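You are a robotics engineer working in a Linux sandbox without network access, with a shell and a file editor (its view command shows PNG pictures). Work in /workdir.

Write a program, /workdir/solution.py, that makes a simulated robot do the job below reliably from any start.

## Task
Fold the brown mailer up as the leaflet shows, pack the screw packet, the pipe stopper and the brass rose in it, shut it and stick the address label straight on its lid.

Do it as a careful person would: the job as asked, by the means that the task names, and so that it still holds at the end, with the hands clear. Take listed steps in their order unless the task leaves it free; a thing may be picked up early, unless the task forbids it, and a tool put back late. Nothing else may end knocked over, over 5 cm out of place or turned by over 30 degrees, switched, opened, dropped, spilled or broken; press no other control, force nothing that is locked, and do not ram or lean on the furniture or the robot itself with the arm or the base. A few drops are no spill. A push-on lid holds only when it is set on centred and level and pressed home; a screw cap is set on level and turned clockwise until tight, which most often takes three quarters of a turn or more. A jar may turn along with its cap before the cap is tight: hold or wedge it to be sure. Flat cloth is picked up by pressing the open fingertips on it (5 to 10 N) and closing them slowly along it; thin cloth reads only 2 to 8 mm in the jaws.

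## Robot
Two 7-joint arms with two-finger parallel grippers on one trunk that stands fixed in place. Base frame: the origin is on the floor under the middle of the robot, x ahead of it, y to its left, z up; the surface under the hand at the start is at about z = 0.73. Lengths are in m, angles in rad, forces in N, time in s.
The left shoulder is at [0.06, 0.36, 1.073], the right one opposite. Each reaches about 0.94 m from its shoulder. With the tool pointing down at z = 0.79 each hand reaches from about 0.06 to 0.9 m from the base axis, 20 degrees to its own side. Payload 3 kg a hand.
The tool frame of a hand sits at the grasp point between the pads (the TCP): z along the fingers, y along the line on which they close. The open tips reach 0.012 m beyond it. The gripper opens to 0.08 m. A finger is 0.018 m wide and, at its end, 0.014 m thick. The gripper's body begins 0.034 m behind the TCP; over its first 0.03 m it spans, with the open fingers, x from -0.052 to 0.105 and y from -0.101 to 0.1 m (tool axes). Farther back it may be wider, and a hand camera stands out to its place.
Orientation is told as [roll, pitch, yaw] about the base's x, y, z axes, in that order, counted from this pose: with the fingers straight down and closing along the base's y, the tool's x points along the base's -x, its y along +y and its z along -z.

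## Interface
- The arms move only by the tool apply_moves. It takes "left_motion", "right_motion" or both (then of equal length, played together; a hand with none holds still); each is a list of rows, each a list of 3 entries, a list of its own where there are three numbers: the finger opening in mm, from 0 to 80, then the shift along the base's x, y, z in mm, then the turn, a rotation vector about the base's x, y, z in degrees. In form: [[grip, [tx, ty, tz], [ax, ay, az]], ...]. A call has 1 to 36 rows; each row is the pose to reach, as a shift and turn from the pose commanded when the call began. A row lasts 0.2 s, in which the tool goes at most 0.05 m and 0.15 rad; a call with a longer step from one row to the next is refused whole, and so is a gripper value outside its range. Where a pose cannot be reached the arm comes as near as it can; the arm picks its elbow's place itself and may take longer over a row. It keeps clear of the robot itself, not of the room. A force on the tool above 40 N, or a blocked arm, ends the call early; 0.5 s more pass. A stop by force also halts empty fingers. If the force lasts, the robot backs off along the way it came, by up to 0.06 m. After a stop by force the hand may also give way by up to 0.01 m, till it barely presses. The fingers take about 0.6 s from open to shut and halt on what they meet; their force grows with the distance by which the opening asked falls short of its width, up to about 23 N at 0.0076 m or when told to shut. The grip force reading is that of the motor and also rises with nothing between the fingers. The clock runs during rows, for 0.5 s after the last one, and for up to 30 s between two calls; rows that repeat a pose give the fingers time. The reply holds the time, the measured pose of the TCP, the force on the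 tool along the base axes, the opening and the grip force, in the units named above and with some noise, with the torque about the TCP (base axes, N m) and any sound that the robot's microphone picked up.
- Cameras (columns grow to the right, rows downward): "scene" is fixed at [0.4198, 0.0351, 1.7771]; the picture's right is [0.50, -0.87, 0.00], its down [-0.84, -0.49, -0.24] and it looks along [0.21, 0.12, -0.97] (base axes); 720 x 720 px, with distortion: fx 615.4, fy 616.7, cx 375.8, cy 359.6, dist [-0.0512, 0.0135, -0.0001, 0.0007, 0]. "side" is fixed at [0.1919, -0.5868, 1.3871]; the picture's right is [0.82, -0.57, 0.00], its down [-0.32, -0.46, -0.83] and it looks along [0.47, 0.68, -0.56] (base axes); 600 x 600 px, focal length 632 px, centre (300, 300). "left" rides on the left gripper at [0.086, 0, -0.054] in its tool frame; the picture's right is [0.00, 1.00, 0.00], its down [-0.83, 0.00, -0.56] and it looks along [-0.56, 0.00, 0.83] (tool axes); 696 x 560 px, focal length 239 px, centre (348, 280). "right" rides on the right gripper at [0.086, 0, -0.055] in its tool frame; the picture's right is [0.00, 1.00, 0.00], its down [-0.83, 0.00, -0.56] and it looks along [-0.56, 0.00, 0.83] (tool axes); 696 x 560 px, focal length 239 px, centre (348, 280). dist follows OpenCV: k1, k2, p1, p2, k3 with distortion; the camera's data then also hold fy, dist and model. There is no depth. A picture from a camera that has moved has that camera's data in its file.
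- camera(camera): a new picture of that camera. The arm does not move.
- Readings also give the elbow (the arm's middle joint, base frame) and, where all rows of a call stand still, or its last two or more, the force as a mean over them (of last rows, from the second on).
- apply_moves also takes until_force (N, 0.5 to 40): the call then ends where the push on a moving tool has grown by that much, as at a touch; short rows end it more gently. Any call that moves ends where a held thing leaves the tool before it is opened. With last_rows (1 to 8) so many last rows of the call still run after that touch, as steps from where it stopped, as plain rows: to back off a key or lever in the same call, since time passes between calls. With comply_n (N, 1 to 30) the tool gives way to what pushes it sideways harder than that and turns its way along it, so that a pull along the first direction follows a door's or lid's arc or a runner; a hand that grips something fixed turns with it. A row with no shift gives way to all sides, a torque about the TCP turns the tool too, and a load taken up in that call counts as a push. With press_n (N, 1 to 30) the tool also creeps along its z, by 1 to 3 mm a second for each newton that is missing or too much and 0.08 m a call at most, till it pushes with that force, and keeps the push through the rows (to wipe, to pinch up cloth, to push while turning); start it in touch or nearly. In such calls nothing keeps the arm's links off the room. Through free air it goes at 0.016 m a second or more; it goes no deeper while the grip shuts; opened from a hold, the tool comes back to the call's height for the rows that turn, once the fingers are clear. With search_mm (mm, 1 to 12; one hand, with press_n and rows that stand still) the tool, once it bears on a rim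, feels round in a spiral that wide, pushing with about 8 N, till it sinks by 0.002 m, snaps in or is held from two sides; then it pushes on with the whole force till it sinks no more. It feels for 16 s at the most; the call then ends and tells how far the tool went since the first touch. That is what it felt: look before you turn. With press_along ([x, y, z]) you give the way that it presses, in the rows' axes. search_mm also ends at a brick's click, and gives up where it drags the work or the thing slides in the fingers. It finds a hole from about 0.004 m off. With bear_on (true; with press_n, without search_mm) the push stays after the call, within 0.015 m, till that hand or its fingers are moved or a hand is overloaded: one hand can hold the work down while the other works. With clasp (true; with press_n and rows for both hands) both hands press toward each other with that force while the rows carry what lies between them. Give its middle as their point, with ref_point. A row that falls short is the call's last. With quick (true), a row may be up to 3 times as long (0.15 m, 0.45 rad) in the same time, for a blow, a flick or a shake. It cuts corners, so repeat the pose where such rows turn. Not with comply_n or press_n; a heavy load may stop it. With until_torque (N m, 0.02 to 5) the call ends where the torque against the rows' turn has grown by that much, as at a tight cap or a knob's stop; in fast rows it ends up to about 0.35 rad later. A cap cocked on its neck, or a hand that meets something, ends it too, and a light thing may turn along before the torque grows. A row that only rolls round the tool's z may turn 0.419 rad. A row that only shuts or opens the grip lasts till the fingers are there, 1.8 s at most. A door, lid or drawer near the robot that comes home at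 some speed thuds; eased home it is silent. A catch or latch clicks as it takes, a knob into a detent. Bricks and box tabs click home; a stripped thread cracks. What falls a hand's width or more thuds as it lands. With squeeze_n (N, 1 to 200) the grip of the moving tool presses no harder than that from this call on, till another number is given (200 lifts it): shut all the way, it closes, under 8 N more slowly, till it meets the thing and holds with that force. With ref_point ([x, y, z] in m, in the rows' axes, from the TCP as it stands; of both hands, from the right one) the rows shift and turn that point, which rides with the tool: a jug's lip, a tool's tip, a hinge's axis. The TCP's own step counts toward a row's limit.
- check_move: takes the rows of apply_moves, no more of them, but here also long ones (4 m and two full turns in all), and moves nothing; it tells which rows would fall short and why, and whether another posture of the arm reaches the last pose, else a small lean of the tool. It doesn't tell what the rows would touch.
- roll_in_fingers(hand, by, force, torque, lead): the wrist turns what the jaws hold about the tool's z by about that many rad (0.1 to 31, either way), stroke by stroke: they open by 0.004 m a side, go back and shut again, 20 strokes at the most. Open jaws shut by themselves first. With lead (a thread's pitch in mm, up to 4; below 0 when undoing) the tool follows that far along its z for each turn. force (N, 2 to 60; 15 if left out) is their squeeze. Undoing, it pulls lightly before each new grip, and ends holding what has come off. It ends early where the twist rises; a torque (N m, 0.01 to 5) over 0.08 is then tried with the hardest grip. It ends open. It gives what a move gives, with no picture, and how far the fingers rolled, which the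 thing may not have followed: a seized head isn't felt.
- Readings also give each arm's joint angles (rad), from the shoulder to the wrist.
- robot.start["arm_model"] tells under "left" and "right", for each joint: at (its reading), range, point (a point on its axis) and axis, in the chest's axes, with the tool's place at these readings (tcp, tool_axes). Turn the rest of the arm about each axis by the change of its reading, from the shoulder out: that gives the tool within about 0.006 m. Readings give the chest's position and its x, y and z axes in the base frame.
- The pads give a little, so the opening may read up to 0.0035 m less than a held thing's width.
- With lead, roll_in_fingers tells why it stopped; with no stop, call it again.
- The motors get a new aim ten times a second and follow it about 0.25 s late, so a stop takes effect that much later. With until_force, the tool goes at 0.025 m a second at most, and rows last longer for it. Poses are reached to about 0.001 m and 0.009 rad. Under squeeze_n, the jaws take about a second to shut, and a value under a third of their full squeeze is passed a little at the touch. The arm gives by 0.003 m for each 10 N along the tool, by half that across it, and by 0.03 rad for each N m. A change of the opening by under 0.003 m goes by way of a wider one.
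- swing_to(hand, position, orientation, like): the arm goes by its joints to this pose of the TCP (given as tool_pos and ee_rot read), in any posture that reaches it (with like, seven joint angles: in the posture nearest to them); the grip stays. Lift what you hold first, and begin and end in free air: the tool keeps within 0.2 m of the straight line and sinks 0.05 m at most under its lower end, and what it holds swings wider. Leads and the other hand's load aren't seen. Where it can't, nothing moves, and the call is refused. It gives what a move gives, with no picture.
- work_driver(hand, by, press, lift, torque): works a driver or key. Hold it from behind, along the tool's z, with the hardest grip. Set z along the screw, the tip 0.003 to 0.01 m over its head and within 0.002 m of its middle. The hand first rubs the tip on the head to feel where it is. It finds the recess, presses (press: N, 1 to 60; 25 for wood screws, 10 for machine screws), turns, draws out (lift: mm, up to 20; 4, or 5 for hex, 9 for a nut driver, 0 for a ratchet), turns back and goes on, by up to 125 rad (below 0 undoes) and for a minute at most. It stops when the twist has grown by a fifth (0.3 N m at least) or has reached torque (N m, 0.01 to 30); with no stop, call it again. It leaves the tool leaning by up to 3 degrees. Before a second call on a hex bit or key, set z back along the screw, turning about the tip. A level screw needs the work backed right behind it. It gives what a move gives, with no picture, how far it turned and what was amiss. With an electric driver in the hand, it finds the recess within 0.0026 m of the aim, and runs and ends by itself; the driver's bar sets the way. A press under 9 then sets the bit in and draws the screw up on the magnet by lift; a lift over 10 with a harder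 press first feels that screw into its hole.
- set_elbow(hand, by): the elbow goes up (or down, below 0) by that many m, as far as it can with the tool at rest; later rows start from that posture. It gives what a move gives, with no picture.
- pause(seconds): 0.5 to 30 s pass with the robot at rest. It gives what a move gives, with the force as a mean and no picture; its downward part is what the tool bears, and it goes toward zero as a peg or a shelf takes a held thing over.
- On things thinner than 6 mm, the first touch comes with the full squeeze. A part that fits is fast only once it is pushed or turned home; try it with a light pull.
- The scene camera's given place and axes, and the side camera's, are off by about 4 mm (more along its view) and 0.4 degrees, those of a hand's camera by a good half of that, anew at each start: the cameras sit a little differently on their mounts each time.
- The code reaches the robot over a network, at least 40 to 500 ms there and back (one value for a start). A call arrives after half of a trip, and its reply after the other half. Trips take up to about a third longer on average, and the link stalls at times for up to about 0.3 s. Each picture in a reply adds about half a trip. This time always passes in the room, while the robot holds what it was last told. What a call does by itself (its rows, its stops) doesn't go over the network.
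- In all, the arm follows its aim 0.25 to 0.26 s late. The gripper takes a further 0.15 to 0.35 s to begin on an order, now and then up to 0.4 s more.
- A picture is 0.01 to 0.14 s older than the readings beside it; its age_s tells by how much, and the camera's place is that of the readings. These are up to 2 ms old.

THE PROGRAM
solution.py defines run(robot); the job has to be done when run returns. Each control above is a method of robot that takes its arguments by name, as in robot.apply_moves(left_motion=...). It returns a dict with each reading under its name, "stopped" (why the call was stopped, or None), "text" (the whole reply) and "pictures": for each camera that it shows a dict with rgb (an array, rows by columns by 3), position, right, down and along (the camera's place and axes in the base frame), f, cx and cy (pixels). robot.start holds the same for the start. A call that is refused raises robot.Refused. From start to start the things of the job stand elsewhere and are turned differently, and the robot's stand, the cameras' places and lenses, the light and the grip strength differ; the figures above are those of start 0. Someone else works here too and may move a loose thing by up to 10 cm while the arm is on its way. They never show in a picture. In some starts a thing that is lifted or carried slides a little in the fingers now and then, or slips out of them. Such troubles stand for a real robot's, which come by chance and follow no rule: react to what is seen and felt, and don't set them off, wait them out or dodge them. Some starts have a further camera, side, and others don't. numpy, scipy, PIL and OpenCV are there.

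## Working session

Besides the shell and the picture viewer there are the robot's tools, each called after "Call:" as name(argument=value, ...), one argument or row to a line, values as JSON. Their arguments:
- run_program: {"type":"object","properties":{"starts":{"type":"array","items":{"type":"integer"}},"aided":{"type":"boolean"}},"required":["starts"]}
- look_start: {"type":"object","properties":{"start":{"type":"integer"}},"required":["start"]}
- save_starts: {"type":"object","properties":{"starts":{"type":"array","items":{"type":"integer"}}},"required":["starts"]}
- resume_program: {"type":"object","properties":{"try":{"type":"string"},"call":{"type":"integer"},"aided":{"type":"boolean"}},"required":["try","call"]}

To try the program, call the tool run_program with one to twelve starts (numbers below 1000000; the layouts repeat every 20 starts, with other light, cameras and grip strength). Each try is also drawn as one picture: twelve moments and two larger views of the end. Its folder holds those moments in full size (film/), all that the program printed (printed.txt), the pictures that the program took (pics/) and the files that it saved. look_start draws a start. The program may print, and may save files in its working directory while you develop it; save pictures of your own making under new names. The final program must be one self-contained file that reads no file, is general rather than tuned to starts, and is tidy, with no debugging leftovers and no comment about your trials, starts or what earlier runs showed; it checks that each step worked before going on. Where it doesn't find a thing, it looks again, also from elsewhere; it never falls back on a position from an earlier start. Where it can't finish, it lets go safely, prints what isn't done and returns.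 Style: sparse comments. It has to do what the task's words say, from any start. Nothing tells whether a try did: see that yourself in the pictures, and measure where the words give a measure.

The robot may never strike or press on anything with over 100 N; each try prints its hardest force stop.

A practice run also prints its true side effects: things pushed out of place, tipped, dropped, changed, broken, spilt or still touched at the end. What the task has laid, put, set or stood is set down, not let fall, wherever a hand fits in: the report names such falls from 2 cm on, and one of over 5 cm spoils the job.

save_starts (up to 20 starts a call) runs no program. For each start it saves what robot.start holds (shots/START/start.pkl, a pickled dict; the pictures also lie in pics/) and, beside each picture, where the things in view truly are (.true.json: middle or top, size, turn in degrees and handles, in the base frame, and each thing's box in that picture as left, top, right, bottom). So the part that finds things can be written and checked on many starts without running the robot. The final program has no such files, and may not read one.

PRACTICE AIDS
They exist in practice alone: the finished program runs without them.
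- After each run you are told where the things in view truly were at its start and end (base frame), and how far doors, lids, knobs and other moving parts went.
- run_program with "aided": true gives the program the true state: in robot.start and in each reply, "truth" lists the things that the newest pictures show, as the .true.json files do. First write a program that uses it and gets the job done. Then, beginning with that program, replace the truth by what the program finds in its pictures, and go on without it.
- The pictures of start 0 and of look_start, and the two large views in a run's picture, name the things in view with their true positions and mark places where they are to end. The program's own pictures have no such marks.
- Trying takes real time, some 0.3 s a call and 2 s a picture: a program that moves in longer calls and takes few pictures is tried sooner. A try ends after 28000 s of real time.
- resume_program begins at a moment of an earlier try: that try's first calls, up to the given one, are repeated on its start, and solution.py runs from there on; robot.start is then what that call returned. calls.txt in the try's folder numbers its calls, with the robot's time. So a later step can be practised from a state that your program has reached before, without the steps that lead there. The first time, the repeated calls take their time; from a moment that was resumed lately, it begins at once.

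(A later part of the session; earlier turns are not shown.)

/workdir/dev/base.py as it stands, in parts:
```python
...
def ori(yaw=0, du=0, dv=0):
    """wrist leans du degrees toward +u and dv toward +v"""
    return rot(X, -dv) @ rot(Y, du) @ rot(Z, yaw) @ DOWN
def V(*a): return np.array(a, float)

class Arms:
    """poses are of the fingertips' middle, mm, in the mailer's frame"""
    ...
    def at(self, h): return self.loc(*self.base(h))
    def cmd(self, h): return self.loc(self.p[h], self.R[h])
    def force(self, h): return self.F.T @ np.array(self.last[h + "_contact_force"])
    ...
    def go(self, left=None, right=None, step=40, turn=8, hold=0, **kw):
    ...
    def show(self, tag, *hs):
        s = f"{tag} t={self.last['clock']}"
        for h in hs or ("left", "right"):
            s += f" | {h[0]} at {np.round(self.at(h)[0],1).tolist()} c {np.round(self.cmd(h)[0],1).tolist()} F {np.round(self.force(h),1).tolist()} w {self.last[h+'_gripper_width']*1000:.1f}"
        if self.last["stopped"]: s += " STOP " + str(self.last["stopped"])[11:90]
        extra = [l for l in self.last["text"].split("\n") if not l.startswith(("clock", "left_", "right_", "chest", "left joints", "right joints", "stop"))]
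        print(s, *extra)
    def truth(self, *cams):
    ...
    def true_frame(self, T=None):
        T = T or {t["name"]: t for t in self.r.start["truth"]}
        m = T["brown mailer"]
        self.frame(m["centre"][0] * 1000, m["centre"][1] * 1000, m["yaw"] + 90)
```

View /workdir/dev/a.png

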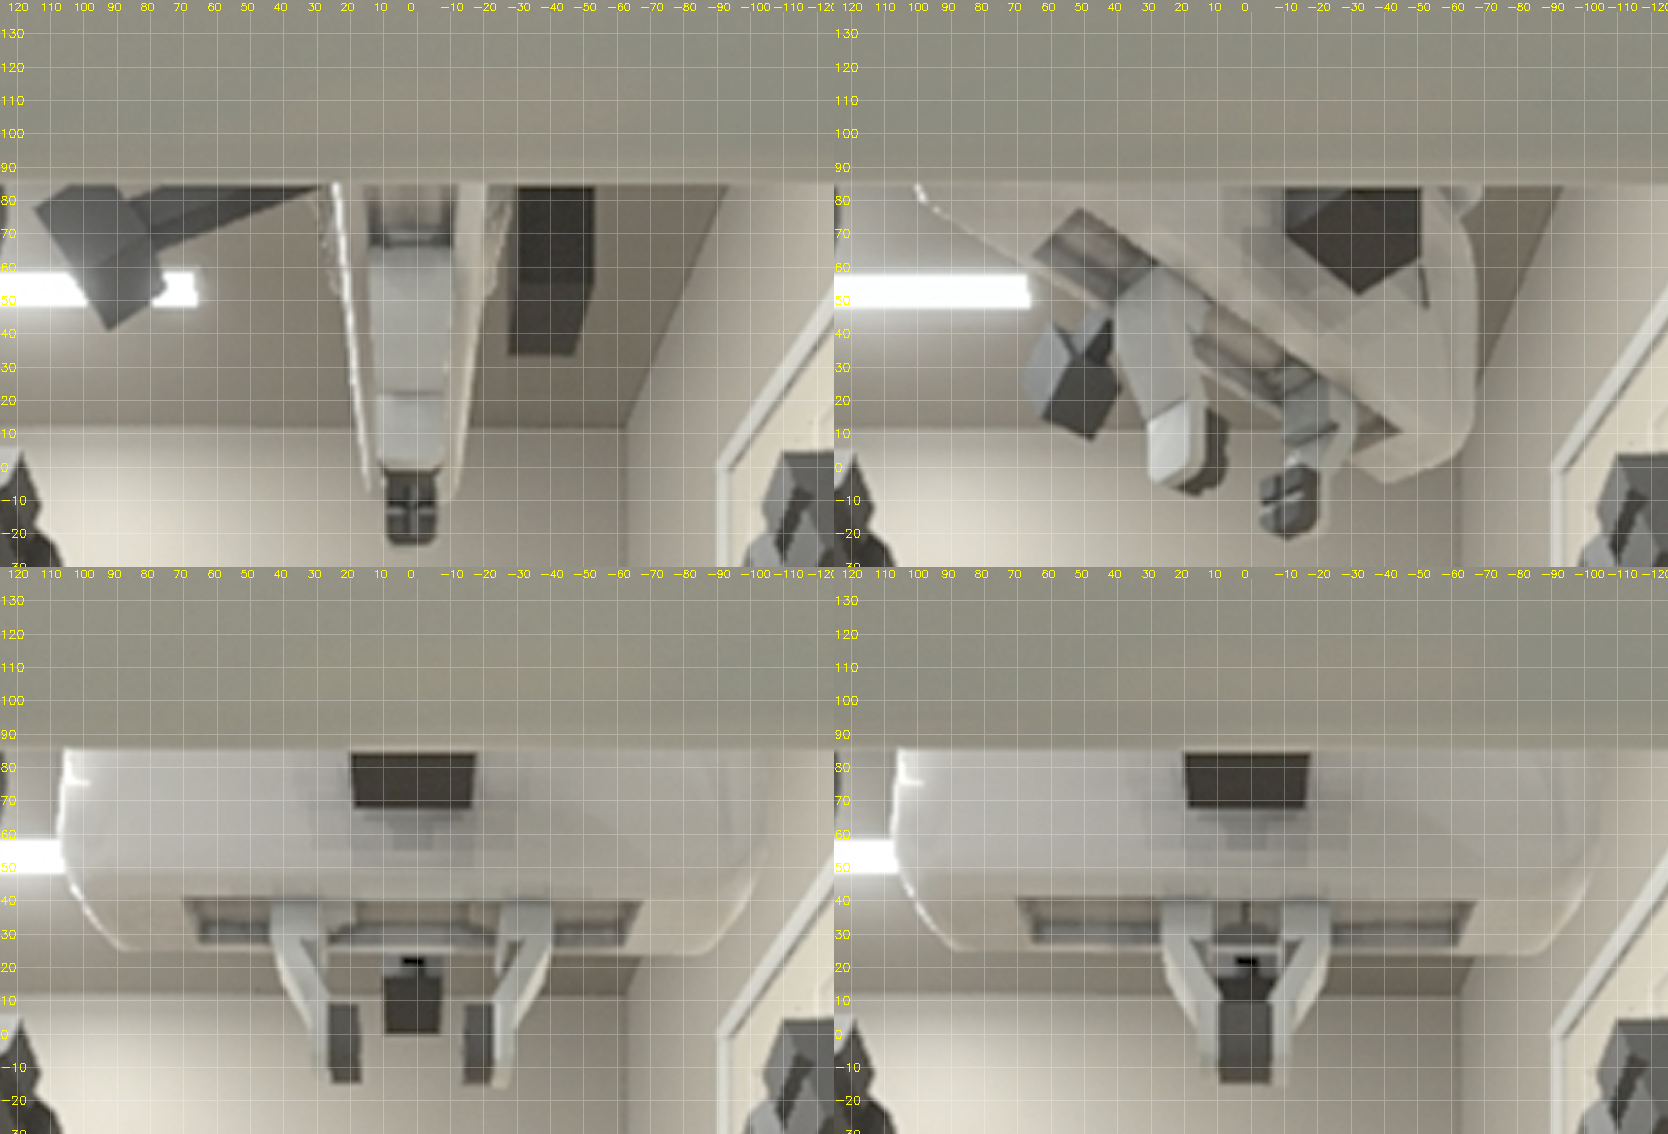

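```bash
cd /workdir
cat > dev/e2.py <<'E'
def run(robot):
    A = Arms(robot); A.true_frame()
    RR = ori(90, -3.5, 0)
    A.go(left=(V(20, 70, 80), ori(-90, 20, 25), 0), right=(V(-80, -80, 80), RR, 80))
    A.go(left=(V(20, 55, 11),), right=(V(-76, -40, 9),), hold=1); A.show("pre")
    A.go(left=[(None,)] * 6, press_n=25, press_along=[0, 0, -1], bear_on=True); A.show("hold", "left")
    z0 = 54 * math.sin(math.radians(3.5))
    A.go(right=[(V(-76, -40, z0 + 0.3),)], step=1.5, hold=1); A.show("up", "right")
    pre = 4.5
    p = V(-70.5, -40, z0 + 0.3)
    A.go(right=(p + V(pre, 0, 0),), step=2, hold=2); A.show("pre")
    def arc(a, pre=0, low=0): 
        a = math.radians(a)
        return (p + V(pre + 59 * (1 - math.cos(a)), 0, 59 * math.sin(a) - low),)
    A.go(right=[arc(a, pre) for a in range(3, 16, 3)], hold=2); A.show("lift"); A.truth("right")
    A.go(right=[arc(a, pre) for a in range(18, 31, 3)], hold=2); A.show("lift"); A.truth("right")
    A.go(right=[arc(a, pre * (50 - a) / 20, (a - 30) / 3) for a in range(35, 51, 5)], hold=2); A.show("lift", "right"); A.truth("right")
    for top in (70, 90, 110, 130):
        if top <= 90:
            A.go(right=arc(top, 0, 10), step=5, hold=4)
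        else:
            A.go(right=(V(-51.4 - 1.5 + 40 + 42 * math.tan(math.radians(top - 90)) * (1 if top < 120 else 38 / 42), -40, z0 + (43.5 if top < 120 else 39.5)),), step=5, hold=4)
        A.show("push", "right"); A.truth("right")
        q = A.cmd("right")[0]
        A.go(right=(q + V(-30, 0, 0),), step=8, hold=2); A.truth("right")
    robot.pause(seconds=20); A.truth("right")
    robot.pause(seconds=30); A.truth("right", "side")
E
cat dev/base.py dev/e2.py > solution.py
```

```text
(no output)
```

Call:
run_program(
  starts=[7],
  aided=true,
)

```text
start 7: the program ran to its end; ended at 90 s after 32 calls; force stops 0; side effects: parcel board is still touched; parcel is still touched; picture: runs/007_start7/film.png
truly, at the start (base frame, m): brown mailer middle [0.488, -0.04, 0.743], turned -90.0 degrees; screw packet middle [0.705, 0.31, 0.75], turned 72.0 degrees; brown mailer inside top [0.492, -0.04, 0.745], turned -90.0 degrees; pipe stopper middle [0.501, 0.304, 0.75], turned 102.0 degrees; brass rose middle [0.595, 0.252, 0.75], turned -63.0 degrees; address label middle [0.543, -0.34, 0.817], turned -90.0 degrees; label feeder middle [0.604, -0.34, 0.779], turned -90.0 degrees; brown mailer right back ear middle [0.568, -0.147, 0.743], turned to 0.0 degrees (shut 90.0, open 0.0); brown mailer right lid wing middle [0.649, -0.138, 0.743], turned to 0.0 degrees (shut 90.0, open 0.0); brown mailer right inner wall middle [0.488, -0.223, 0.743], turned to -0.0 degrees (shut 90.0, open 0.0); brown mailer right wall top middle [0.488, -0.191, 0.743], turned to -0.0 degrees (shut 90.0, open 0.0); brown mailer right outer wall middle [0.488, -0.158, 0.743], turned to 0.0 degrees (shut 90.0, open 0.0); brown mailer back wall middle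 [0.569, -0.04, 0.743], turned to -0.0 degrees (shut 90.0, open 0.0); brown mailer lid middle [0.648, -0.04, 0.743], turned to -0.0 degrees (shut 90.0, open 0.0); brown mailer left inner wall middle [0.488, 0.143, 0.743], turned to -0.0 degrees (shut 90.0, open 0.0); teal job board middle [0.563, -0.04, 0.736], turned -90.0 degrees
truly, at the end (base frame, m): brown mailer middle [0.49, -0.041, 0.743], turned -89.0 degrees; screw packet middle [0.706, 0.31, 0.75], turned 72.0 degrees; brown mailer inside top [0.494, -0.041, 0.745], turned -89.0 degrees; pipe stopper middle [0.502, 0.304, 0.75], turned 102.0 degrees; brass rose middle [0.596, 0.252, 0.75], turned -63.0 degrees; address label middle [0.544, -0.34, 0.817], turned -90.0 degrees; brown mailer left outer wall middle [0.489, 0.077, 0.744], turned to 0.1 degrees (shut 90.0, open 0.0); brown mailer left back ear middle [0.568, 0.067, 0.744], turned to 0.1 degrees (shut 90.0, open 0.0); teal job board middle [0.564, -0.04, 0.736], turned -90.0 degrees; brown mailer back wall middle [0.571, -0.04, 0.743], turned to 0.0 degrees (shut 90.0, open 0.0); brown mailer front wall middle [0.41, -0.042, 0.744], turned to 1.1 degrees (shut 90.0, open 0.0); brown mailer left wall top middle [0.488, 0.11, 0.744], turned to -0.0 degrees (shut 90.0, open 0.0); brown mailer right outer wall middle [0.492, -0.159, 0.744], turned to 0.0 degrees (shut 90.0, open 0.0); brown mailer right front ear middle [0.412, -0.15, 0.744], turned to 0.0 degrees (shut 90.0, open 0.0); brown mailer left front ear middle [0.409, 0.065, 0.744], turned to 0.0 degrees (shut 90.0, open 0.0); brown mailer right wall top middle [0.492, -0.192, 0.744], turned to -0.0 degrees (shut 90.0, open 0.0)
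truly, parts that move: brown mailer right back ear turns from 90 (shut) to 0 (open) degrees: 0 at the start, 0 to 0 on the way, 0 at the end; brown mailer right lid wing turns from 90 (shut) to 0 (open) degrees: 0 at the start, 0 to 0 on the way, 0 at the end; brown mailer right inner wall turns from 90 (shut) to 0 (open) degrees: -0 at the start, -0 to -0 on the way, -0 at the end; brown mailer right wall top turns from 90 (shut) to 0 (open) degrees: -0 at the start, -0 to -0 on the way, -0 at the end; brown mailer right outer wall turns from 90 (shut) to 0 (open) degrees: 0 at the start, 0 to 0.1 on the way, 0 at the end; brown mailer back wall turns from 90 (shut) to 0 (open) degrees: -0 at the start, -0 to -0 on the way, 0 at the end; brown mailer lid turns from 90 (shut) to 0 (open) degrees: -0 at the start, -0 to -0 on the way, -0 at the end; brown mailer left inner wall turns from 90 (shut) to 0 (open) degrees: -0 at the start, -0 to -0 on the way, -0 at the end
pre t=4.9 | l at [20.3, 54.7, 11.2] c [20.0, 55.0, 11.0] F [0.2, 0.9, 0.5] w 0.3 | r at [-75.2, -40.2, 9.5] c [-76.0, -40.0, 9.0] F [-0.8, 0.6, -0.3] w 80.1
hold t=6.7 | l at [20.4, 54.6, 7.8] c [20.5, 52.9, 1.5] F [-7.4, 3.5, 24.7] w 0.3
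up t=8.4 | r at [-76.4, -40.5, 4.1] c [-76.0, -40.0, 3.6] F [-0.7, -0.2, -1.3] w 80.1
pre t=10.4 | l at [20.8, 54.5, 7.8] c [20.5, 52.9, 1.5] F [-6.9, 1.9, 24.3] w 0.3 | r at [-68.4, -41.2, 3.5] c [-66.0, -40.0, 3.6] F [-5.0, -0.7, 2.2] w 80.1
lift t=12.4 | l at [20.9, 54.5, 7.8] c [20.5, 52.9, 1.5] F [-6.1, 2.2, 23.8] w 0.3 | r at [-63.9, -40.1, 18.5] c [-64.0, -40.0, 18.9] F [0.5, -0.7, -0.4] w 80.1
   T: bw=0 fw=1 lbe=0 lfe=0 liw=-0 low=0 lwt=-0 rfe=0 row=0 box [2.0, -1.0, 1.0] yaw 1.0 tilt 0
lift t=14.6 | l at [20.9, 54.5, 7.8] c [20.5, 52.9, 1.5] F [-5.6, 3.5, 24.4] w 0.3 | r at [-58.4, -40.4, 33.3] c [-58.1, -40.0, 33.1] F [-0.1, 0.0, -0.1] w 80.1
   T: bw=0 fw=1 lbe=0 lfe=0 liw=-0 low=0 lwt=-0 rfe=0 row=0 box [2.0, -1.0, 1.0] yaw 1.0 tilt 0
lift t=16.6 | r at [-49.3, -39.7, 41.6] c [-49.4, -40.0, 42.1] F [0.9, 0.1, -0.4] w 80.1
   T: bw=0 fw=1 lbe=0 lfe=0 liw=-0 low=0 lwt=-0 rfe=0 row=0 box [2.0, -1.0, 1.0] yaw 1.0 tilt 0
push t=19.1 | r at [-32.5, -39.5, 49.0] c [-31.7, -40.0, 49.0] F [1.2, 0.7, -0.7] w 80.1
   T: bw=0 fw=1 lbe=0 lfe=0 liw=-0 low=0 lwt=-0 rfe=0 row=0 box [2.0, -1.0, 1.0] yaw 1.0 tilt 0
   T: bw=0 fw=1 lbe=0 lfe=0 liw=-0 low=0 lwt=-0 rfe=0 row=0 box [2.0, -1.0, 1.0] yaw 1.0 tilt 0
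push t=24.9 | r at [-11.3, -40.4, 53.2] c [-11.5, -40.0, 52.6] F [1.1, 0.3, 1.0] w 80.1
   T: bw=0 fw=1 lbe=0 lfe=0 liw=-0 low=0 lwt=-0 rfe=0 row=0 box [2.0, -1.0, 1.0] yaw 1.0 tilt 0
   T: bw=0 fw=1 lbe=0 lfe=0 liw=-0 low=0 lwt=-0 rfe=0 row=0 box [2.0, -1.0, 1.0] yaw 1.0 tilt 0
push t=30.4 | r at [2.2, -41.1, 46.5] c [2.4, -40.0, 46.8] F [-0.1, -0.2, -0.1] w 80.1
   T: bw=0 fw=1 lbe=0 lfe=0 low=0 lwt=-0 rbe=0 rfe=0 row=0 box [2.0, -1.0, 1.0] yaw 1.0 tilt 0
   T: bw=0 fw=1 lbe=0 lfe=0 liw=-0 low=0 lwt=-0 rfe=0 row=0 box [2.0, -1.0, 1.0] yaw 1.0 tilt 0
push t=36.0 | r at [18.7, -39.4, 43.2] c [19.0, -40.0, 42.8] F [0.4, -0.1, -0.6] w 80.1
   T: bw=0 fw=1 lbe=0 lfe=0 low=0 lwt=-0 rbe=0 row=0 rwt=0 box [2.0, -1.0, 1.0] yaw 1.0 tilt 0
   T: bw=0 fw=1 lbe=0 lfe=0 low=0 lwt=-0 rfe=0 row=0 rwt=0 box [2.0, -1.0, 1.0] yaw 1.0 tilt 0
   T: bw=0 fw=1 lbe=0 lfe=0 low=0 lwt=-0 rfe=0 row=0 rwt=-0 box [2.0, -1.0, 1.0] yaw 1.0 tilt 0
   T: bw=0 fw=1 lbe=0 lfe=0 low=0 lwt=-0 rfe=0 row=0 rwt=-0 box [2.0, -1.0, 1.0] yaw 1.0 tilt 0
```

```bash
cd /workdir; cat > dev/e2.py <<'E'
def run(robot):
    A = Arms(robot); A.true_frame()
    A.go(left=(V(0, 90, 80), ori(-90, 0, 12), 60), right=(V(-130, -80, 80), ori(0), 0))
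    A.go(left=(V(0, 75, 9),), right=(V(-128, -60, 9),), hold=1)
    A.go(left=[(None,)] * 6, press_n=28, press_along=[0, 0, -1], bear_on=True); A.show("hold", "left")
    for R, g, du, name in ((ori(0), 0, 9, "side"), (ori(90), 0, 14, "back"), (ori(90, -3.5), 80, -40, "pad")):
        z0 = 54 * math.sin(math.radians(3.5)) if g else 0
        for F in (6, 12):
            v = -30 if name != "side" else -60
            A.go(right=[(A.cmd("right")[0] + V(-5, 0, 15),), (V(-116 - du, v, 25), R, g), (V(-116 - du, v, z0 + 4),)], step=20, hold=1)
            A.go(right=[(V(-116 - du, v, z0 - 0.3),)], step=1, hold=2); A.show(name + " down", "right")
            A.go(right=[(V(-110 - du, v, z0 - 0.3),)], step=2)
            A.go(right=[(None,)] * 5, press_n=F, press_along=[1, 0, 0]); A.show("pre", "right")
            p = A.cmd("right")[0]
            def arc(a): 
                a = math.radians(a)
                return (p + V(59 * (1 - math.cos(a)), 0, 59 * math.sin(a)),)
            A.go(right=[arc(a) for a in (2, 4, 7, 10)], hold=2); A.show("lift", "right"); T = A.truth("right")
            if T.get("brown mailer front wall", {}).get("now", 0) > 5:
                A.go(right=[arc(a) for a in (13, 16, 20)], hold=2); A.show("lift", "right"); T = A.truth("right")
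                A.go(right=(A.cmd("right")[0] + V(-15, 0, 0),), hold=2); T = A.truth("right")
                A.go(right=[(V(-125 - du, v, 35),), (V(-100 - du + (0 if not g else 15), v, 35),), (V(-100 - du + (0 if not g else 15), v, z0 + 2.5),)], step=10, hold=2); T = A.truth("right")
E
cat dev/base.py dev/e2.py > solution.py
```

```text
(no output)
```

Call:
run_program(
  starts=[7],
  aided=true,
)

```text
start 7: the program ran to its end; ended at 59 s after 39 calls; force stops 2, the hardest at 40 N; side effects: parcel is still touched; parcel front is still touched; picture: runs/008_start7/film.png
truly, at the start (base frame, m): brown mailer middle [0.488, -0.04, 0.743], turned -90.0 degrees; screw packet middle [0.705, 0.31, 0.75], turned 72.0 degrees; brown mailer inside top [0.492, -0.04, 0.745], turned -90.0 degrees; pipe stopper middle [0.501, 0.304, 0.75], turned 102.0 degrees; brass rose middle [0.595, 0.252, 0.75], turned -63.0 degrees; address label middle [0.543, -0.34, 0.817], turned -90.0 degrees; label feeder middle [0.604, -0.34, 0.779], turned -90.0 degrees; brown mailer right back ear middle [0.568, -0.147, 0.743], turned to 0.0 degrees (shut 90.0, open 0.0); brown mailer right lid wing middle [0.649, -0.138, 0.743], turned to 0.0 degrees (shut 90.0, open 0.0); brown mailer right inner wall middle [0.488, -0.223, 0.743], turned to -0.0 degrees (shut 90.0, open 0.0); brown mailer right wall top middle [0.488, -0.191, 0.743], turned to -0.0 degrees (shut 90.0, open 0.0); brown mailer right outer wall middle [0.488, -0.158, 0.743], turned to 0.0 degrees (shut 90.0, open 0.0); brown mailer back wall middle [0.569, -0.04, 0.743], turned to -0.0 degrees (shut 90.0, open 0.0); brown mailer lid middle [0.648, -0.04, 0.743], turned to -0.0 degrees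 (shut 90.0, open 0.0); brown mailer left inner wall middle [0.488, 0.143, 0.743], turned to -0.0 degrees (shut 90.0, open 0.0); teal job board middle [0.563, -0.04, 0.736], turned -90.0 degrees
truly, at the end (base frame, m): brown mailer middle [0.508, -0.036, 0.743], turned -86.0 degrees; screw packet middle [0.705, 0.31, 0.75], turned 72.0 degrees; brown mailer inside top [0.512, -0.035, 0.745], turned -86.0 degrees; pipe stopper middle [0.501, 0.304, 0.75], turned 102.0 degrees; brass rose middle [0.595, 0.252, 0.75], turned -63.0 degrees; address label middle [0.543, -0.34, 0.817], turned -90.0 degrees; brown mailer front wall middle [0.427, -0.042, 0.744], turned to 0.0 degrees (shut 90.0, open 0.0); brown mailer left outer wall middle [0.499, 0.082, 0.744], turned to 0.0 degrees (shut 90.0, open 0.0); brown mailer left front ear middle [0.42, 0.066, 0.744], turned to 0.0 degrees (shut 90.0, open 0.0); brown mailer left wall top middle [0.497, 0.115, 0.744], turned to -0.0 degrees (shut 90.0, open 0.0); brown mailer right front ear middle [0.436, -0.149, 0.744], turned to 0.0 degrees (shut 90.0, open 0.0); brown mailer left back ear middle [0.579, 0.077, 0.744], turned to 0.1 degrees (shut 90.0, open 0.0); teal job board middle [0.563, -0.04, 0.736], turned -90.0 degrees; brown mailer left inner wall middle [0.494, 0.147, 0.744], turned to -0.0 degrees (shut 90.0, open 0.0); brown mailer right outer wall middle [0.516, -0.153, 0.743], turned to 0.0 degrees (shut 90.0, open 0.0); brown mailer back wall middle [0.589, -0.03, 0.743], turned to -0.0 degrees (shut 90.0, open 0.0)
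truly, parts that move: brown mailer right back ear turns from 90 (shut) to 0 (open) degrees: 0 at the start, 0 to 0 on the way, 0 at the end; brown mailer right lid wing turns from 90 (shut) to 0 (open) degrees: 0 at the start, 0 to 0 on the way, 0 at the end; brown mailer right inner wall turns from 90 (shut) to 0 (open) degrees: -0 at the start, -0 to -0 on the way, -0 at the end; brown mailer right wall top turns from 90 (shut) to 0 (open) degrees: -0 at the start, -0 to -0 on the way, -0 at the end; brown mailer right outer wall turns from 90 (shut) to 0 (open) degrees: 0 at the start, 0 to 0 on the way, 0 at the end; brown mailer back wall turns from 90 (shut) to 0 (open) degrees: -0 at the start, -0 to -0 on the way, -0 at the end; brown mailer lid turns from 90 (shut) to 0 (open) degrees: -0 at the start, -0 to -0 on the way, -0 at the end; brown mailer left inner wall turns from 90 (shut) to 0 (open) degrees: -0 at the start, -0 to -0 on the way, -0 at the end
hold t=6.3 | l at [-0.4, 74.9, 4.8] c [0.7, 73.3, -3.6] F [-7.5, 4.8, 28.0] w 60.2
side down t=9.9 | r at [-125.5, -60.0, 0.2] c [-125.0, -60.0, -0.3] F [0.2, -0.3, 3.0] w 0.0
pre t=12.6 | r at [-116.2, -59.8, 0.3] c [-116.1, -59.8, 0.3] F [-0.6, 0.2, 0.1] w 0.2
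lift t=14.5 | r at [-114.9, -60.1, 10.5] c [-115.2, -59.8, 10.5] F [0.6, 0.3, -0.3] w 0.2
   T: bw=-0 fw=0 lbe=0 lfe=0 liw=-0 low=0 lwt=-0 rfe=0 row=0 box [3.0, 1.0, 1.0] yaw 1.0 tilt 0
side down t=18.3 | r at [-124.5, -60.1, 0.4] c [-125.0, -60.0, -0.3] F [0.4, -1.5, 4.0] w 0.2
pre t=20.6 | r at [-116.4, -58.7, 0.5] c [-116.5, -58.8, 0.5] F [0.5, 0.4, -0.1] w 0.2 STOP row 3 (right hand): the force on the tool passed its limit at 40 N (the reading
lift t=22.5 | r at [-114.4, -59.6, 10.8] c [-115.6, -58.8, 10.8] F [0.5, -0.4, 0.3] w 0.2
   T: bw=-0 fw=0 lbe=0 lfe=0 liw=-0 low=0 lwt=-0 rfe=0 row=0 box [3.0, 1.0, 1.0] yaw 1.0 tilt 0
back down t=28.6 | r at [-129.8, -30.3, 0.4] c [-130.0, -30.0, -0.3] F [-0.1, -0.2, -0.1] w 0.2
pre t=31.4 | r at [-113.9, -30.4, 0.6] c [-113.9, -30.3, 0.7] F [-0.1, -0.8, -0.3] w 0.2
lift t=33.2 | r at [-112.5, -30.4, 10.9] c [-113.0, -30.3, 10.9] F [-0.2, -0.5, 0.6] w 0.2
   T: bw=-0 fw=0 lbe=0 lfe=0 liw=-0 low=0 lwt=-0 rfe=0 row=0 box [10.0, 2.0, 1.0] yaw 2.0 tilt 0
back down t=37.1 | r at [-130.2, -30.5, 0.2] c [-130.0, -30.0, -0.3] F [-0.5, 0.1, 2.3] w 0.2
pre t=40.1 | r at [-114.5, -31.1, 0.2] c [-113.1, -30.0, -7.1] F [-9.1, -7.2, 24.4] w 0.0
lift t=41.9 | r at [-112.9, -31.3, 9.4] c [-112.2, -30.0, 3.1] F [-0.1, 1.0, -0.7] w 0.0
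   T: bw=-0 fw=0 lbe=0 lfe=0 liw=-0 low=0 lwt=-0 rfe=0 row=0 box [11.0, 2.0, 1.0] yaw 2.0 tilt 0
pad down t=46.0 | r at [-76.2, -30.7, 8.9] c [-76.0, -30.0, 3.0] F [0.0, -0.1, 0.3] w 80.3
pre t=48.9 | r at [-60.2, -30.9, 9.2] c [-60.1, -30.9, 9.4] F [-0.3, -0.2, -0.7] w 80.3
lift t=50.7 | r at [-59.1, -30.2, 20.1] c [-59.2, -30.9, 19.7] F [-0.3, -0.2, -0.4] w 80.3
   T: bw=-0 fw=0 lbe=0 lfe=0 liw=-0 low=0 lwt=-0 rfe=0 row=0 box [11.0, 2.0, 1.0] yaw 2.0 tilt 0
pad down t=54.3 | r at [-75.8, -29.9, 3.6] c [-76.0, -30.0, 3.0] F [0.6, -0.1, -0.1] w 80.3
pre t=57.2 | r at [-49.1, -30.7, 3.5] c [-49.0, -30.7, 3.8] F [-0.2, 0.2, -0.9] w 80.3
lift t=59.0 | r at [-48.6, -29.9, 14.3] c [-48.1, -30.7, 14.0] F [-0.4, -0.2, -0.2] w 80.3
   T: bw=-0 fw=0 lbe=0 lfe=0 liw=-0 low=0 lwt=-0 rfe=0 row=0 box [20.0, 4.0, 1.0] yaw 4.0 tilt 0
```

```bash
cd /workdir; head -14 $(ls -d runs/* | tail -1)/printed.txt | cut -c1-220
```

```text
hold t=6.3 | l at [-0.4, 74.9, 4.8] c [0.7, 73.3, -3.6] F [-7.5, 4.8, 28.0] w 60.2
side down t=9.9 | r at [-125.5, -60.0, 0.2] c [-125.0, -60.0, -0.3] F [0.2, -0.3, 3.0] w 0.0
pre t=12.6 | r at [-116.2, -59.8, 0.3] c [-116.1, -59.8, 0.3] F [-0.6, 0.2, 0.1] w 0.2
lift t=14.5 | r at [-114.9, -60.1, 10.5] c [-115.2, -59.8, 10.5] F [0.6, 0.3, -0.3] w 0.2
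   T: bw=-0 fw=0 lbe=0 lfe=0 liw=-0 low=0 lwt=-0 rfe=0 row=0 box [3.0, 1.0, 1.0] yaw 1.0 tilt 0
side down t=18.3 | r at [-124.5, -60.1, 0.4] c [-125.0, -60.0, -0.3] F [0.4, -1.5, 4.0] w 0.2
pre t=20.6 | r at [-116.4, -58.7, 0.5] c [-116.5, -58.8, 0.5] F [0.5, 0.4, -0.1] w 0.2 STOP row 3 (right hand): the force on the tool passed its limit at 40 N (the reading
lift t=22.5 | r at [-114.4, -59.6, 10.8] c [-115.6, -58.8, 10.8] F [0.5, -0.4, 0.3] w 0.2
   T: bw=-0 fw=0 lbe=0 lfe=0 liw=-0 low=0 lwt=-0 rfe=0 row=0 box [3.0, 1.0, 1.0] yaw 1.0 tilt 0
back down t=28.6 | r at [-129.8, -30.3, 0.4] c [-130.0, -30.0, -0.3] F [-0.1, -0.2, -0.1] w 0.2
pre t=31.4 | r at [-113.9, -30.4, 0.6] c [-113.9, -30.3, 0.7] F [-0.1, -0.8, -0.3] w 0.2
lift t=33.2 | r at [-112.5, -30.4, 10.9] c [-113.0, -30.3, 10.9] F [-0.2, -0.5, 0.6] w 0.2
   T: bw=-0 fw=0 lbe=0 lfe=0 liw=-0 low=0 lwt=-0 rfe=0 row=0 box [10.0, 2.0, 1.0] yaw 2.0 tilt 0
back down t=37.1 | r at [-130.2, -30.5, 0.2] c [-130.0, -30.0, -0.3] F [-0.5, 0.1, 2.3] w 0.2
```

```bash
cd /workdir; cat > dev/e2.py <<'E'
def trim(A, h, F, n=3):
    for _ in range(n):
        d = (A.force(h) - F) * V(0.22, 0.22, 0.25)
        A.go(**{h: (A.cmd(h)[0] + d,)}, step=2, hold=2); A.show("  trim", h)
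def run(robot):
    A = Arms(robot); A.true_frame()
    A.go(left=(V(0, 90, 80), ori(-90, 0, 12), 60), right=(V(-130, -80, 80), ori(0), 0))
    A.go(left=(V(0, 75, 9),), right=(V(-128, -60, 9),), hold=1)
    A.go(left=(V(0, 75, 3),), step=1, hold=2); A.show("touch", "left")
    trim(A, "left", V(0, 0, 15), 1)
    trim(A, "left", V(5, 0, 28), 2)
    for R, g, du, name in ((ori(0), 0, 9, "side"), (ori(90), 0, 14, "back")):
        for F in (7, 12):
            v = -30 if name != "side" else -60
            A.go(right=[(A.cmd("right")[0] + V(-5, 0, 15),), (V(-114 - du, v, 25), R, g), (V(-114 - du, v, 4),)], step=20, hold=1)
            A.go(right=[(V(-112 - du, v, 1.2),)], step=1, hold=2); A.show(name + " down", "right")
            for k in range(5):
                f = -A.force("right")[0]
                if f > F - 1: break
                A.go(right=(A.cmd("right")[0] + V(min(3, (F - f) * 0.4), 0, (0.8 - A.at("right")[0][2]) * 0.7),), step=1.5, hold=2); A.show("  pre", "right")
            p = A.cmd("right")[0]
            def arc(a): 
                a = math.radians(a)
                return (p + V(59 * (1 - math.cos(a)), 0, 59 * math.sin(a)),)
            A.go(right=[arc(a) for a in (2, 4, 7, 10)], hold=2); A.show("lift"); T = A.truth("right")
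            if T.get("brown mailer front wall", {}).get("now", 0) > 5:
                for a in (15, 20, 30, 40):
                    A.go(right=[arc(a - 3), arc(a)], hold=3); A.show("lift", "right"); T = A.truth("right")
                A.go(right=(A.cmd("right")[0] + V(-25, 0, 0),), hold=2); T = A.truth("right")
                return
E
cat dev/base.py dev/e2.py > solution.py
```

```text
(no output)
```

Call:
run_program(
  starts=[7],
  aided=true,
)

```text
start 7: the program ran to its end; ended at 29 s after 23 calls; force stops 0; side effects: parcel is still touched; picture: runs/009_start7/film.png
truly, at the start (base frame, m): brown mailer middle [0.488, -0.04, 0.743], turned -90.0 degrees; screw packet middle [0.705, 0.31, 0.75], turned 72.0 degrees; brown mailer inside top [0.492, -0.04, 0.745], turned -90.0 degrees; pipe stopper middle [0.501, 0.304, 0.75], turned 102.0 degrees; brass rose middle [0.595, 0.252, 0.75], turned -63.0 degrees; address label middle [0.543, -0.34, 0.817], turned -90.0 degrees; label feeder middle [0.604, -0.34, 0.779], turned -90.0 degrees; brown mailer right back ear middle [0.568, -0.147, 0.743], turned to 0.0 degrees (shut 90.0, open 0.0); brown mailer right lid wing middle [0.649, -0.138, 0.743], turned to 0.0 degrees (shut 90.0, open 0.0); brown mailer right inner wall middle [0.488, -0.223, 0.743], turned to -0.0 degrees (shut 90.0, open 0.0); brown mailer right wall top middle [0.488, -0.191, 0.743], turned to -0.0 degrees (shut 90.0, open 0.0); brown mailer right outer wall middle [0.488, -0.158, 0.743], turned to 0.0 degrees (shut 90.0, open 0.0); brown mailer back wall middle [0.569, -0.04, 0.743], turned to -0.0 degrees (shut 90.0, open 0.0); brown mailer lid middle [0.648, -0.04, 0.743], turned to -0.0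 degrees (shut 90.0, open 0.0); brown mailer left inner wall middle [0.488, 0.143, 0.743], turned to -0.0 degrees (shut 90.0, open 0.0); teal job board middle [0.563, -0.04, 0.736], turned -90.0 degrees
truly, at the end (base frame, m): brown mailer middle [0.49, -0.039, 0.743], turned -89.0 degrees; screw packet middle [0.705, 0.31, 0.75], turned 72.0 degrees; brown mailer inside top [0.494, -0.039, 0.745], turned -89.0 degrees; pipe stopper middle [0.501, 0.304, 0.75], turned 102.0 degrees; brass rose middle [0.595, 0.252, 0.75], turned -63.0 degrees; address label middle [0.543, -0.34, 0.817], turned -90.0 degrees; brown mailer left outer wall middle [0.488, 0.079, 0.744], turned to 0.8 degrees (shut 90.0, open 0.0); brown mailer left wall top middle [0.488, 0.111, 0.744], turned to -0.0 degrees (shut 90.0, open 0.0); brown mailer right front ear middle [0.412, -0.148, 0.744], turned to -0.0 degrees (shut 90.0, open 0.0); brown mailer left front ear middle [0.409, 0.067, 0.744], turned to 1.0 degrees (shut 90.0, open 0.0); brown mailer left back ear middle [0.568, 0.069, 0.744], turned to 1.4 degrees (shut 90.0, open 0.0); brown mailer front wall middle [0.409, -0.041, 0.744], turned to 0.1 degrees (shut 90.0, open 0.0); brown mailer left inner wall middle [0.487, 0.143, 0.745], turned to -0.0 degrees (shut 90.0, open 0.0); teal job board middle [0.563, -0.04, 0.736], turned -90.0 degrees; brown mailer back wall middle [0.571, -0.038, 0.743], turned to 0.0 degrees (shut 90.0, open 0.0); brown mailer right outer wall middle [0.491, -0.157, 0.744], turned to 0.0 degrees (shut 90.0, open 0.0)
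truly, parts that move: brown mailer right back ear turns from 90 (shut) to 0 (open) degrees: 0 at the start, 0 to 0 on the way, 0 at the end; brown mailer right lid wing turns from 90 (shut) to 0 (open) degrees: 0 at the start, 0 to 0 on the way, 0 at the end; brown mailer right inner wall turns from 90 (shut) to 0 (open) degrees: -0 at the start, -0 to -0 on the way, -0 at the end; brown mailer right wall top turns from 90 (shut) to 0 (open) degrees: -0 at the start, -0 to -0 on the way, -0 at the end; brown mailer right outer wall turns from 90 (shut) to 0 (open) degrees: 0 at the start, 0 to 0 on the way, 0 at the end; brown mailer back wall turns from 90 (shut) to 0 (open) degrees: -0 at the start, -0 to -0 on the way, 0 at the end; brown mailer lid turns from 90 (shut) to 0 (open) degrees: -0 at the start, -0 to -0 on the way, -0 at the end; brown mailer left inner wall turns from 90 (shut) to 0 (open) degrees: -0 at the start, -0 to -0 on the way, -0 at the end
touch t=6.6 | l at [-0.2, 74.8, 5.3] c [0.0, 75.0, 3.0] F [-1.1, 1.3, 4.4] w 60.1
  trim t=8.0 | l at [-0.1, 74.7, 5.1] c [-0.2, 75.3, 0.3] F [-2.9, 2.6, 12.0] w 60.1
  trim t=9.6 | l at [-0.1, 74.7, 5.0] c [-2.0, 75.9, -3.7] F [-1.9, 0.1, 20.4] w 60.1
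  trim t=11.0 | l at [-0.1, 74.7, 4.9] c [-3.5, 75.9, -5.6] F [1.4, -0.6, 23.0] w 60.1
side down t=14.5 | r at [-121.1, -59.9, 1.0] c [-121.0, -60.0, 1.2] F [0.3, -0.5, -0.1] w 0.0
  pre t=15.9 | r at [-118.9, -59.7, 1.3] c [-118.1, -60.0, 1.1] F [-2.5, 0.0, 0.7] w 0.0
  pre t=17.3 | r at [-117.8, -60.2, 1.2] c [-116.3, -60.0, 0.7] F [-3.4, -1.4, 0.3] w 0.0
  pre t=18.5 | r at [-117.3, -60.4, 0.9] c [-114.8, -60.0, 0.4] F [-7.5, -2.6, 3.5] w 0.0
lift t=20.4 | l at [0.7, 75.2, 4.7] c [-3.5, 75.9, -5.6] F [1.4, -0.6, 23.5] w 60.1 | r at [-115.7, -60.1, 9.8] c [-113.9, -60.0, 10.7] F [-5.0, -0.2, -1.2] w 0.0
   T: bw=0 fw=6 lbe=1 lfe=1 liw=-0 low=2 lwt=-0 rfe=-0 row=-0 box [2.0, 1.0, 3.0] yaw 1.0 tilt 1
lift t=22.2 | r at [-114.3, -60.4, 14.5] c [-112.8, -60.0, 15.7] F [-4.6, 0.6, -2.1] w 0.0
   T: bw=0 fw=8 lbe=2 lfe=1 liw=-0 low=2 lwt=-0 rfe=-0 row=-0 box [3.0, 1.0, 4.0] yaw 1.0 tilt 1
lift t=24.0 | r at [-110.8, -60.2, 21.2] c [-111.3, -60.0, 20.6] F [-0.8, 0.4, 0.0] w 0.0
   T: bw=0 fw=0 lbe=1 lfe=1 liw=-0 low=1 lwt=-0 rfe=-0 row=0 box [2.0, 1.0, 1.0] yaw 1.0 tilt 0
lift t=25.9 | r at [-107.4, -60.8, 30.0] c [-106.9, -60.0, 29.9] F [-0.2, -0.2, 0.2] w 0.0
   T: bw=0 fw=0 lbe=1 lfe=1 liw=-0 low=1 lwt=-0 rfe=-0 row=0 box [2.0, 1.0, 1.0] yaw 1.0 tilt 0
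lift t=27.7 | r at [-101.5, -60.9, 38.5] c [-101.0, -60.0, 38.4] F [-0.3, 0.1, 0.2] w 0.0
   T: bw=0 fw=0 lbe=1 lfe=1 liw=-0 low=1 lwt=-0 rfe=-0 row=0 box [2.0, 1.0, 1.0] yaw 1.0 tilt 0
   T: bw=0 fw=0 lbe=1 lfe=1 liw=-0 low=1 lwt=-0 rfe=-0 row=0 box [2.0, 1.0, 1.0] yaw 1.0 tilt 0
```

```bash
cd /workdir; cat > dev/e2.py <<'E'
def trim(A, h, F, n=3):
    for _ in range(n):
        d = (A.force(h) - F) * V(0.25, 0.25, 0.33)
        A.go(**{h: (A.cmd(h)[0] + d,)}, step=2, hold=2)
def run(robot):
    A = Arms(robot); A.true_frame()
    A.go(left=(V(0, 30, 80), ori(-90, 0, 0), 60), right=(V(-170, -120, 120), ori(0), 0))
    A.go(left=(V(30, 0, 7),), hold=1)
    A.go(left=(V(30, 0, 0),), step=1, hold=2); A.show("touch", "left")
    A.go(left=(V(-15, 0, 0),), step=5, hold=2); A.show("drag", "left")
    A.go(left=[(V(-15, 0, 30),), (V(-20, 120, 60),)], hold=1)
    A.true_frame(A.truth("left", "scene"))
    A.go(left=[(V(45, 65, 40), ori(-90, 15, 12), 0), (V(25, 65, 10),)], hold=1)
    A.go(left=(V(25, 65, 4),), step=1, hold=2)
    trim(A, "left", V(0, 0, 25), 3); A.show("hold", "left")
    R = ori(0, -40, 0); v = -60
    A.go(right=[(V(-140, v, 30), R), (V(-135, v, -9),), (V(-110, v, -9),)], step=15, hold=2); A.show("under", "right")
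    lead = R @ V(-9, 0, 0)
    def pt(a, r=50):
        a = math.radians(a)
        return (V(-51.4 - r * math.cos(a) - 1.5 * math.sin(a), v, 1.5 + r * math.sin(a) - 1.5 * math.cos(a)) - lead,)
    for a in (5, 10, 15, 20, 30, 40, 50):
        A.go(right=pt(a), step=3, hold=5); A.show(f"a{a}", "right"); A.truth("right")
    A.go(right=pt(10), step=5, hold=2); A.truth("right")
    for top in (70, 90, 110, 130):
        A.go(right=[pt(a) for a in range(top - 30, top + 1, 10)], step=5, hold=5); A.show(f"a{top}", "right"); A.truth("right")
        A.go(right=[pt(a) for a in range(top, top - 51, -10)], step=9, hold=2); A.truth("right")
    robot.pause(seconds=30); A.truth("right", "side")
E
cat dev/base.py dev/e2.py > solution.py
```

```text
(no output)
```

Call:
run_program(
  starts=[7],
  aided=true,
)

```text
start 7: the program ran to its end; ended at 102 s after 48 calls; force stops 0; side effects: parcel board is still touched; parcel is still touched; picture: runs/010_start7/film.png
truly, at the start (base frame, m): brown mailer middle [0.488, -0.04, 0.743], turned -90.0 degrees; screw packet middle [0.705, 0.31, 0.75], turned 72.0 degrees; brown mailer inside top [0.492, -0.04, 0.745], turned -90.0 degrees; pipe stopper middle [0.501, 0.304, 0.75], turned 102.0 degrees; brass rose middle [0.595, 0.252, 0.75], turned -63.0 degrees; address label middle [0.543, -0.34, 0.817], turned -90.0 degrees; label feeder middle [0.604, -0.34, 0.779], turned -90.0 degrees; brown mailer right back ear middle [0.568, -0.147, 0.743], turned to 0.0 degrees (shut 90.0, open 0.0); brown mailer right lid wing middle [0.649, -0.138, 0.743], turned to 0.0 degrees (shut 90.0, open 0.0); brown mailer right inner wall middle [0.488, -0.223, 0.743], turned to -0.0 degrees (shut 90.0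, open 0.0); brown mailer right wall top middle [0.488, -0.191, 0.743], turned to -0.0 degrees (shut 90.0, open 0.0); brown mailer right outer wall middle [0.488, -0.158, 0.743], turned to 0.0 degrees (shut 90.0, open 0.0); brown mailer back wall middle [0.569, -0.04, 0.743], turned to -0.0 degrees (shut 90.0, open 0.0); brown mailer lid middle [0.648, -0.04, 0.743], turned to -0.0 degrees (shut 90.0, open 0.0); brown mailer left inner wall middle [0.488, 0.143, 0.743], turned to -0.0 degrees (shut 90.0, open 0.0); teal job board middle [0.563, -0.04, 0.736], turned -90.0 degrees
truly, at the end (base frame, m): brown mailer middle [0.479, -0.044, 0.743], turned -87.0 degrees; screw packet middle [0.705, 0.31, 0.75], turned 72.0 degrees; brown mailer inside top [0.483, -0.044, 0.745], turned -87.0 degrees; pipe stopper middle [0.501, 0.304, 0.75], turned 102.0 degrees; brass rose middle [0.595, 0.252, 0.75], turned -63.0 degrees; address label middle [0.544, -0.34, 0.817], turned -90.0 degrees; brown mailer left outer wall middle [0.472, 0.074, 0.744], turned to 0.3 degrees (shut 90.0, open 0.0); brown mailer left back ear middle [0.552, 0.068, 0.744], turned to 0.4 degrees (shut 90.0, open 0.0); brown mailer front wall middle [0.398, -0.049, 0.744], turned to -0.0 degrees (shut 90.0, open 0.0); brown mailer right front ear middle [0.406, -0.156, 0.744], turned to 0.0 degrees (shut 90.0, open 0.0); brown mailer left wall top middle [0.47, 0.107, 0.744], turned to -0.0 degrees (shut 90.0, open 0.0); brown mailer back wall middle [0.56, -0.039, 0.743], turned to 0.1 degrees (shut 90.0, open 0.0); teal job board middle [0.564, -0.04, 0.736], turned -90.0 degrees; brown mailer left front ear middle [0.393, 0.059, 0.743], turned to 0.0 degrees (shut 90.0, open 0.0); brown mailer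 left inner wall middle [0.468, 0.139, 0.744], turned to -0.0 degrees (shut 90.0, open 0.0); brown mailer right outer wall middle [0.486, -0.162, 0.744], turned to 0.0 degrees (shut 90.0, open 0.0)
truly, parts that move: brown mailer right back ear turns from 90 (shut) to 0 (open) degrees: 0 at the start, 0 to 0 on the way, 0 at the end; brown mailer right lid wing turns from 90 (shut) to 0 (open) degrees: 0 at the start, 0 to 0 on the way, 0 at the end; brown mailer right inner wall turns from 90 (shut) to 0 (open) degrees: -0 at the start, -0 to -0 on the way, -0 at the end; brown mailer right wall top turns from 90 (shut) to 0 (open) degrees: -0 at the start, -0 to -0 on the way, -0 at the end; brown mailer right outer wall turns from 90 (shut) to 0 (open) degrees: 0 at the start, 0 to 0.1 on the way, 0 at the end; brown mailer back wall turns from 90 (shut) to 0 (open) degrees: -0 at the start, -0 to 0.1 on the way, 0.1 at the end; brown mailer lid turns from 90 (shut) to 0 (open) degrees: -0 at the start, -0 to -0 on the way, 0 at the end; brown mailer left inner wall turns from 90 (shut) to 0 (open) degrees: -0 at the start, -0 to -0 on the way, -0 at the end
0, 2.9] F [-6.1, -3.6, -1.3] w 0.0
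   T: bw=0 fw=6 lbe=0 lfe=0 liw=0 llw=0 low=0 lwt=0 rfe=0 box [5.0, -3.0, 1.0] yaw 3.0 tilt 0
a15 t=32.4 | r at [-108.0, -61.4, 6.4] c [-107.0, -60.0, 7.2] F [-6.1, -3.9, -1.7] w 0.0
   T: bw=0 fw=10 lbe=0 lfe=0 liw=0 llw=0 low=0 lwt=0 rfe=0 box [6.0, -3.0, 1.0] yaw 3.0 tilt 0
a20 t=34.6 | r at [-105.6, -60.0, 11.8] c [-105.8, -60.0, 11.4] F [0.3, 0.2, 0.2] w 0.0
   T: bw=0 fw=-0 lbe=0 lfe=0 liw=0 llw=0 low=0 lwt=0 rfe=0 box [6.0, -3.0, 1.0] yaw 3.0 tilt 0
a30 t=37.1 | r at [-102.7, -59.9, 18.6] c [-102.3, -60.0, 19.4] F [0.3, 0.1, -0.2] w 0.0
   T: bw=0 fw=-0 lbe=0 lfe=0 liw=0 llw=0 low=0 lwt=0 rfe=0 box [6.0, -3.0, 1.0] yaw 3.0 tilt 0
a40 t=39.5 | r at [-97.5, -60.6, 26.9] c [-97.6, -60.0, 26.7] F [-0.3, -0.3, 0.9] w 0.0
   T: bw=0 fw=-0 lbe=0 lfe=0 liw=0 llw=0 low=0 lwt=0 rfe=0 box [6.0, -3.0, 1.0] yaw 3.0 tilt 0
a50 t=41.9 | r at [-91.7, -61.3, 33.3] c [-91.6, -60.0, 33.1] F [0.1, -0.9, -0.2] w 0.0
   T: bw=0 fw=-0 lbe=0 lfe=0 liw=0 low=0 lwt=0 rfe=0 row=0 box [6.0, -3.0, 1.0] yaw 3.0 tilt 0
   T: bw=0 fw=-0 lbe=0 lfe=0 liw=0 llw=0 low=0 lwt=0 rfe=0 box [6.0, -3.0, 1.0] yaw 3.0 tilt 0
a70 t=48.8 | r at [-77.4, -60.4, 43.1] c [-76.8, -60.0, 42.2] F [0.6, 0.2, -0.1] w 0.0
   T: bw=0 fw=-0 lbe=0 lfe=0 liw=0 low=0 lwt=0 rfe=0 row=0 box [6.0, -3.0, 1.0] yaw 3.0 tilt 0
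   T: bw=0 fw=-0 lbe=0 lfe=0 liw=-0 llw=0 low=0 lwt=0 rfe=0 box [6.0, -3.0, 1.0] yaw 3.0 tilt 0
a90 t=55.7 | r at [-60.3, -60.4, 46.0] c [-59.8, -60.0, 45.7] F [-0.1, 1.4, -0.4] w 0.0
   T: bw=0 fw=-0 lbe=0 lfe=0 liw=-0 low=0 lwt=0 rfe=0 row=0 box [6.0, -3.0, 1.0] yaw 3.0 tilt 0
   T: bw=0 fw=-0 lbe=0 lfe=0 liw=-0 llw=0 low=0 lwt=0 rfe=0 box [6.0, -3.0, 1.0] yaw 3.0 tilt 0
a110 t=62.5 | r at [-42.6, -60.2, 43.7] c [-42.6, -60.0, 43.2] F [0.2, 0.8, 0.1] w 0.0
   T: bw=0 fw=-0 lbe=0 lfe=0 liw=-0 low=0 lwt=0 rfe=0 row=0 box [6.0, -3.0, 1.0] yaw 3.0 tilt 0
   T: bw=0 fw=-0 lbe=0 lfe=0 liw=-0 low=0 lwt=0 rfe=0 row=0 box [6.0, -3.0, 1.0] yaw 3.0 tilt 0
a130 t=68.0 | r at [-39.9, -60.9, 42.7] c [-27.3, -60.0, 35.0] F [-0.3, -0.5, 0.2] w 0.0 right hand out of reach, approached as far as the arm can: row 11 (row 11: the arm would meet the robot's body; short by 0.006 m and 0.0 rad)
   T: bw=0 fw=-0 lbe=0 lfe=0 liw=-0 low=0 lwt=-0 rfe=0 row=0 box [6.0, -3.0, 1.0] yaw 3.0 tilt 0
   T: bw=0 fw=-0 lbe=0 lfe=0 liw=-0 low=0 lwt=-0 rfe=0 row=0 box [6.0, -3.0, 1.0] yaw 3.0 tilt 0
   T: bw=0 fw=-0 lbe=0 lfe=0 liw=-0 low=0 lwt=-0 rfe=0 row=0 box [6.0, -3.0, 1.0] yaw 3.0 tilt 0
```

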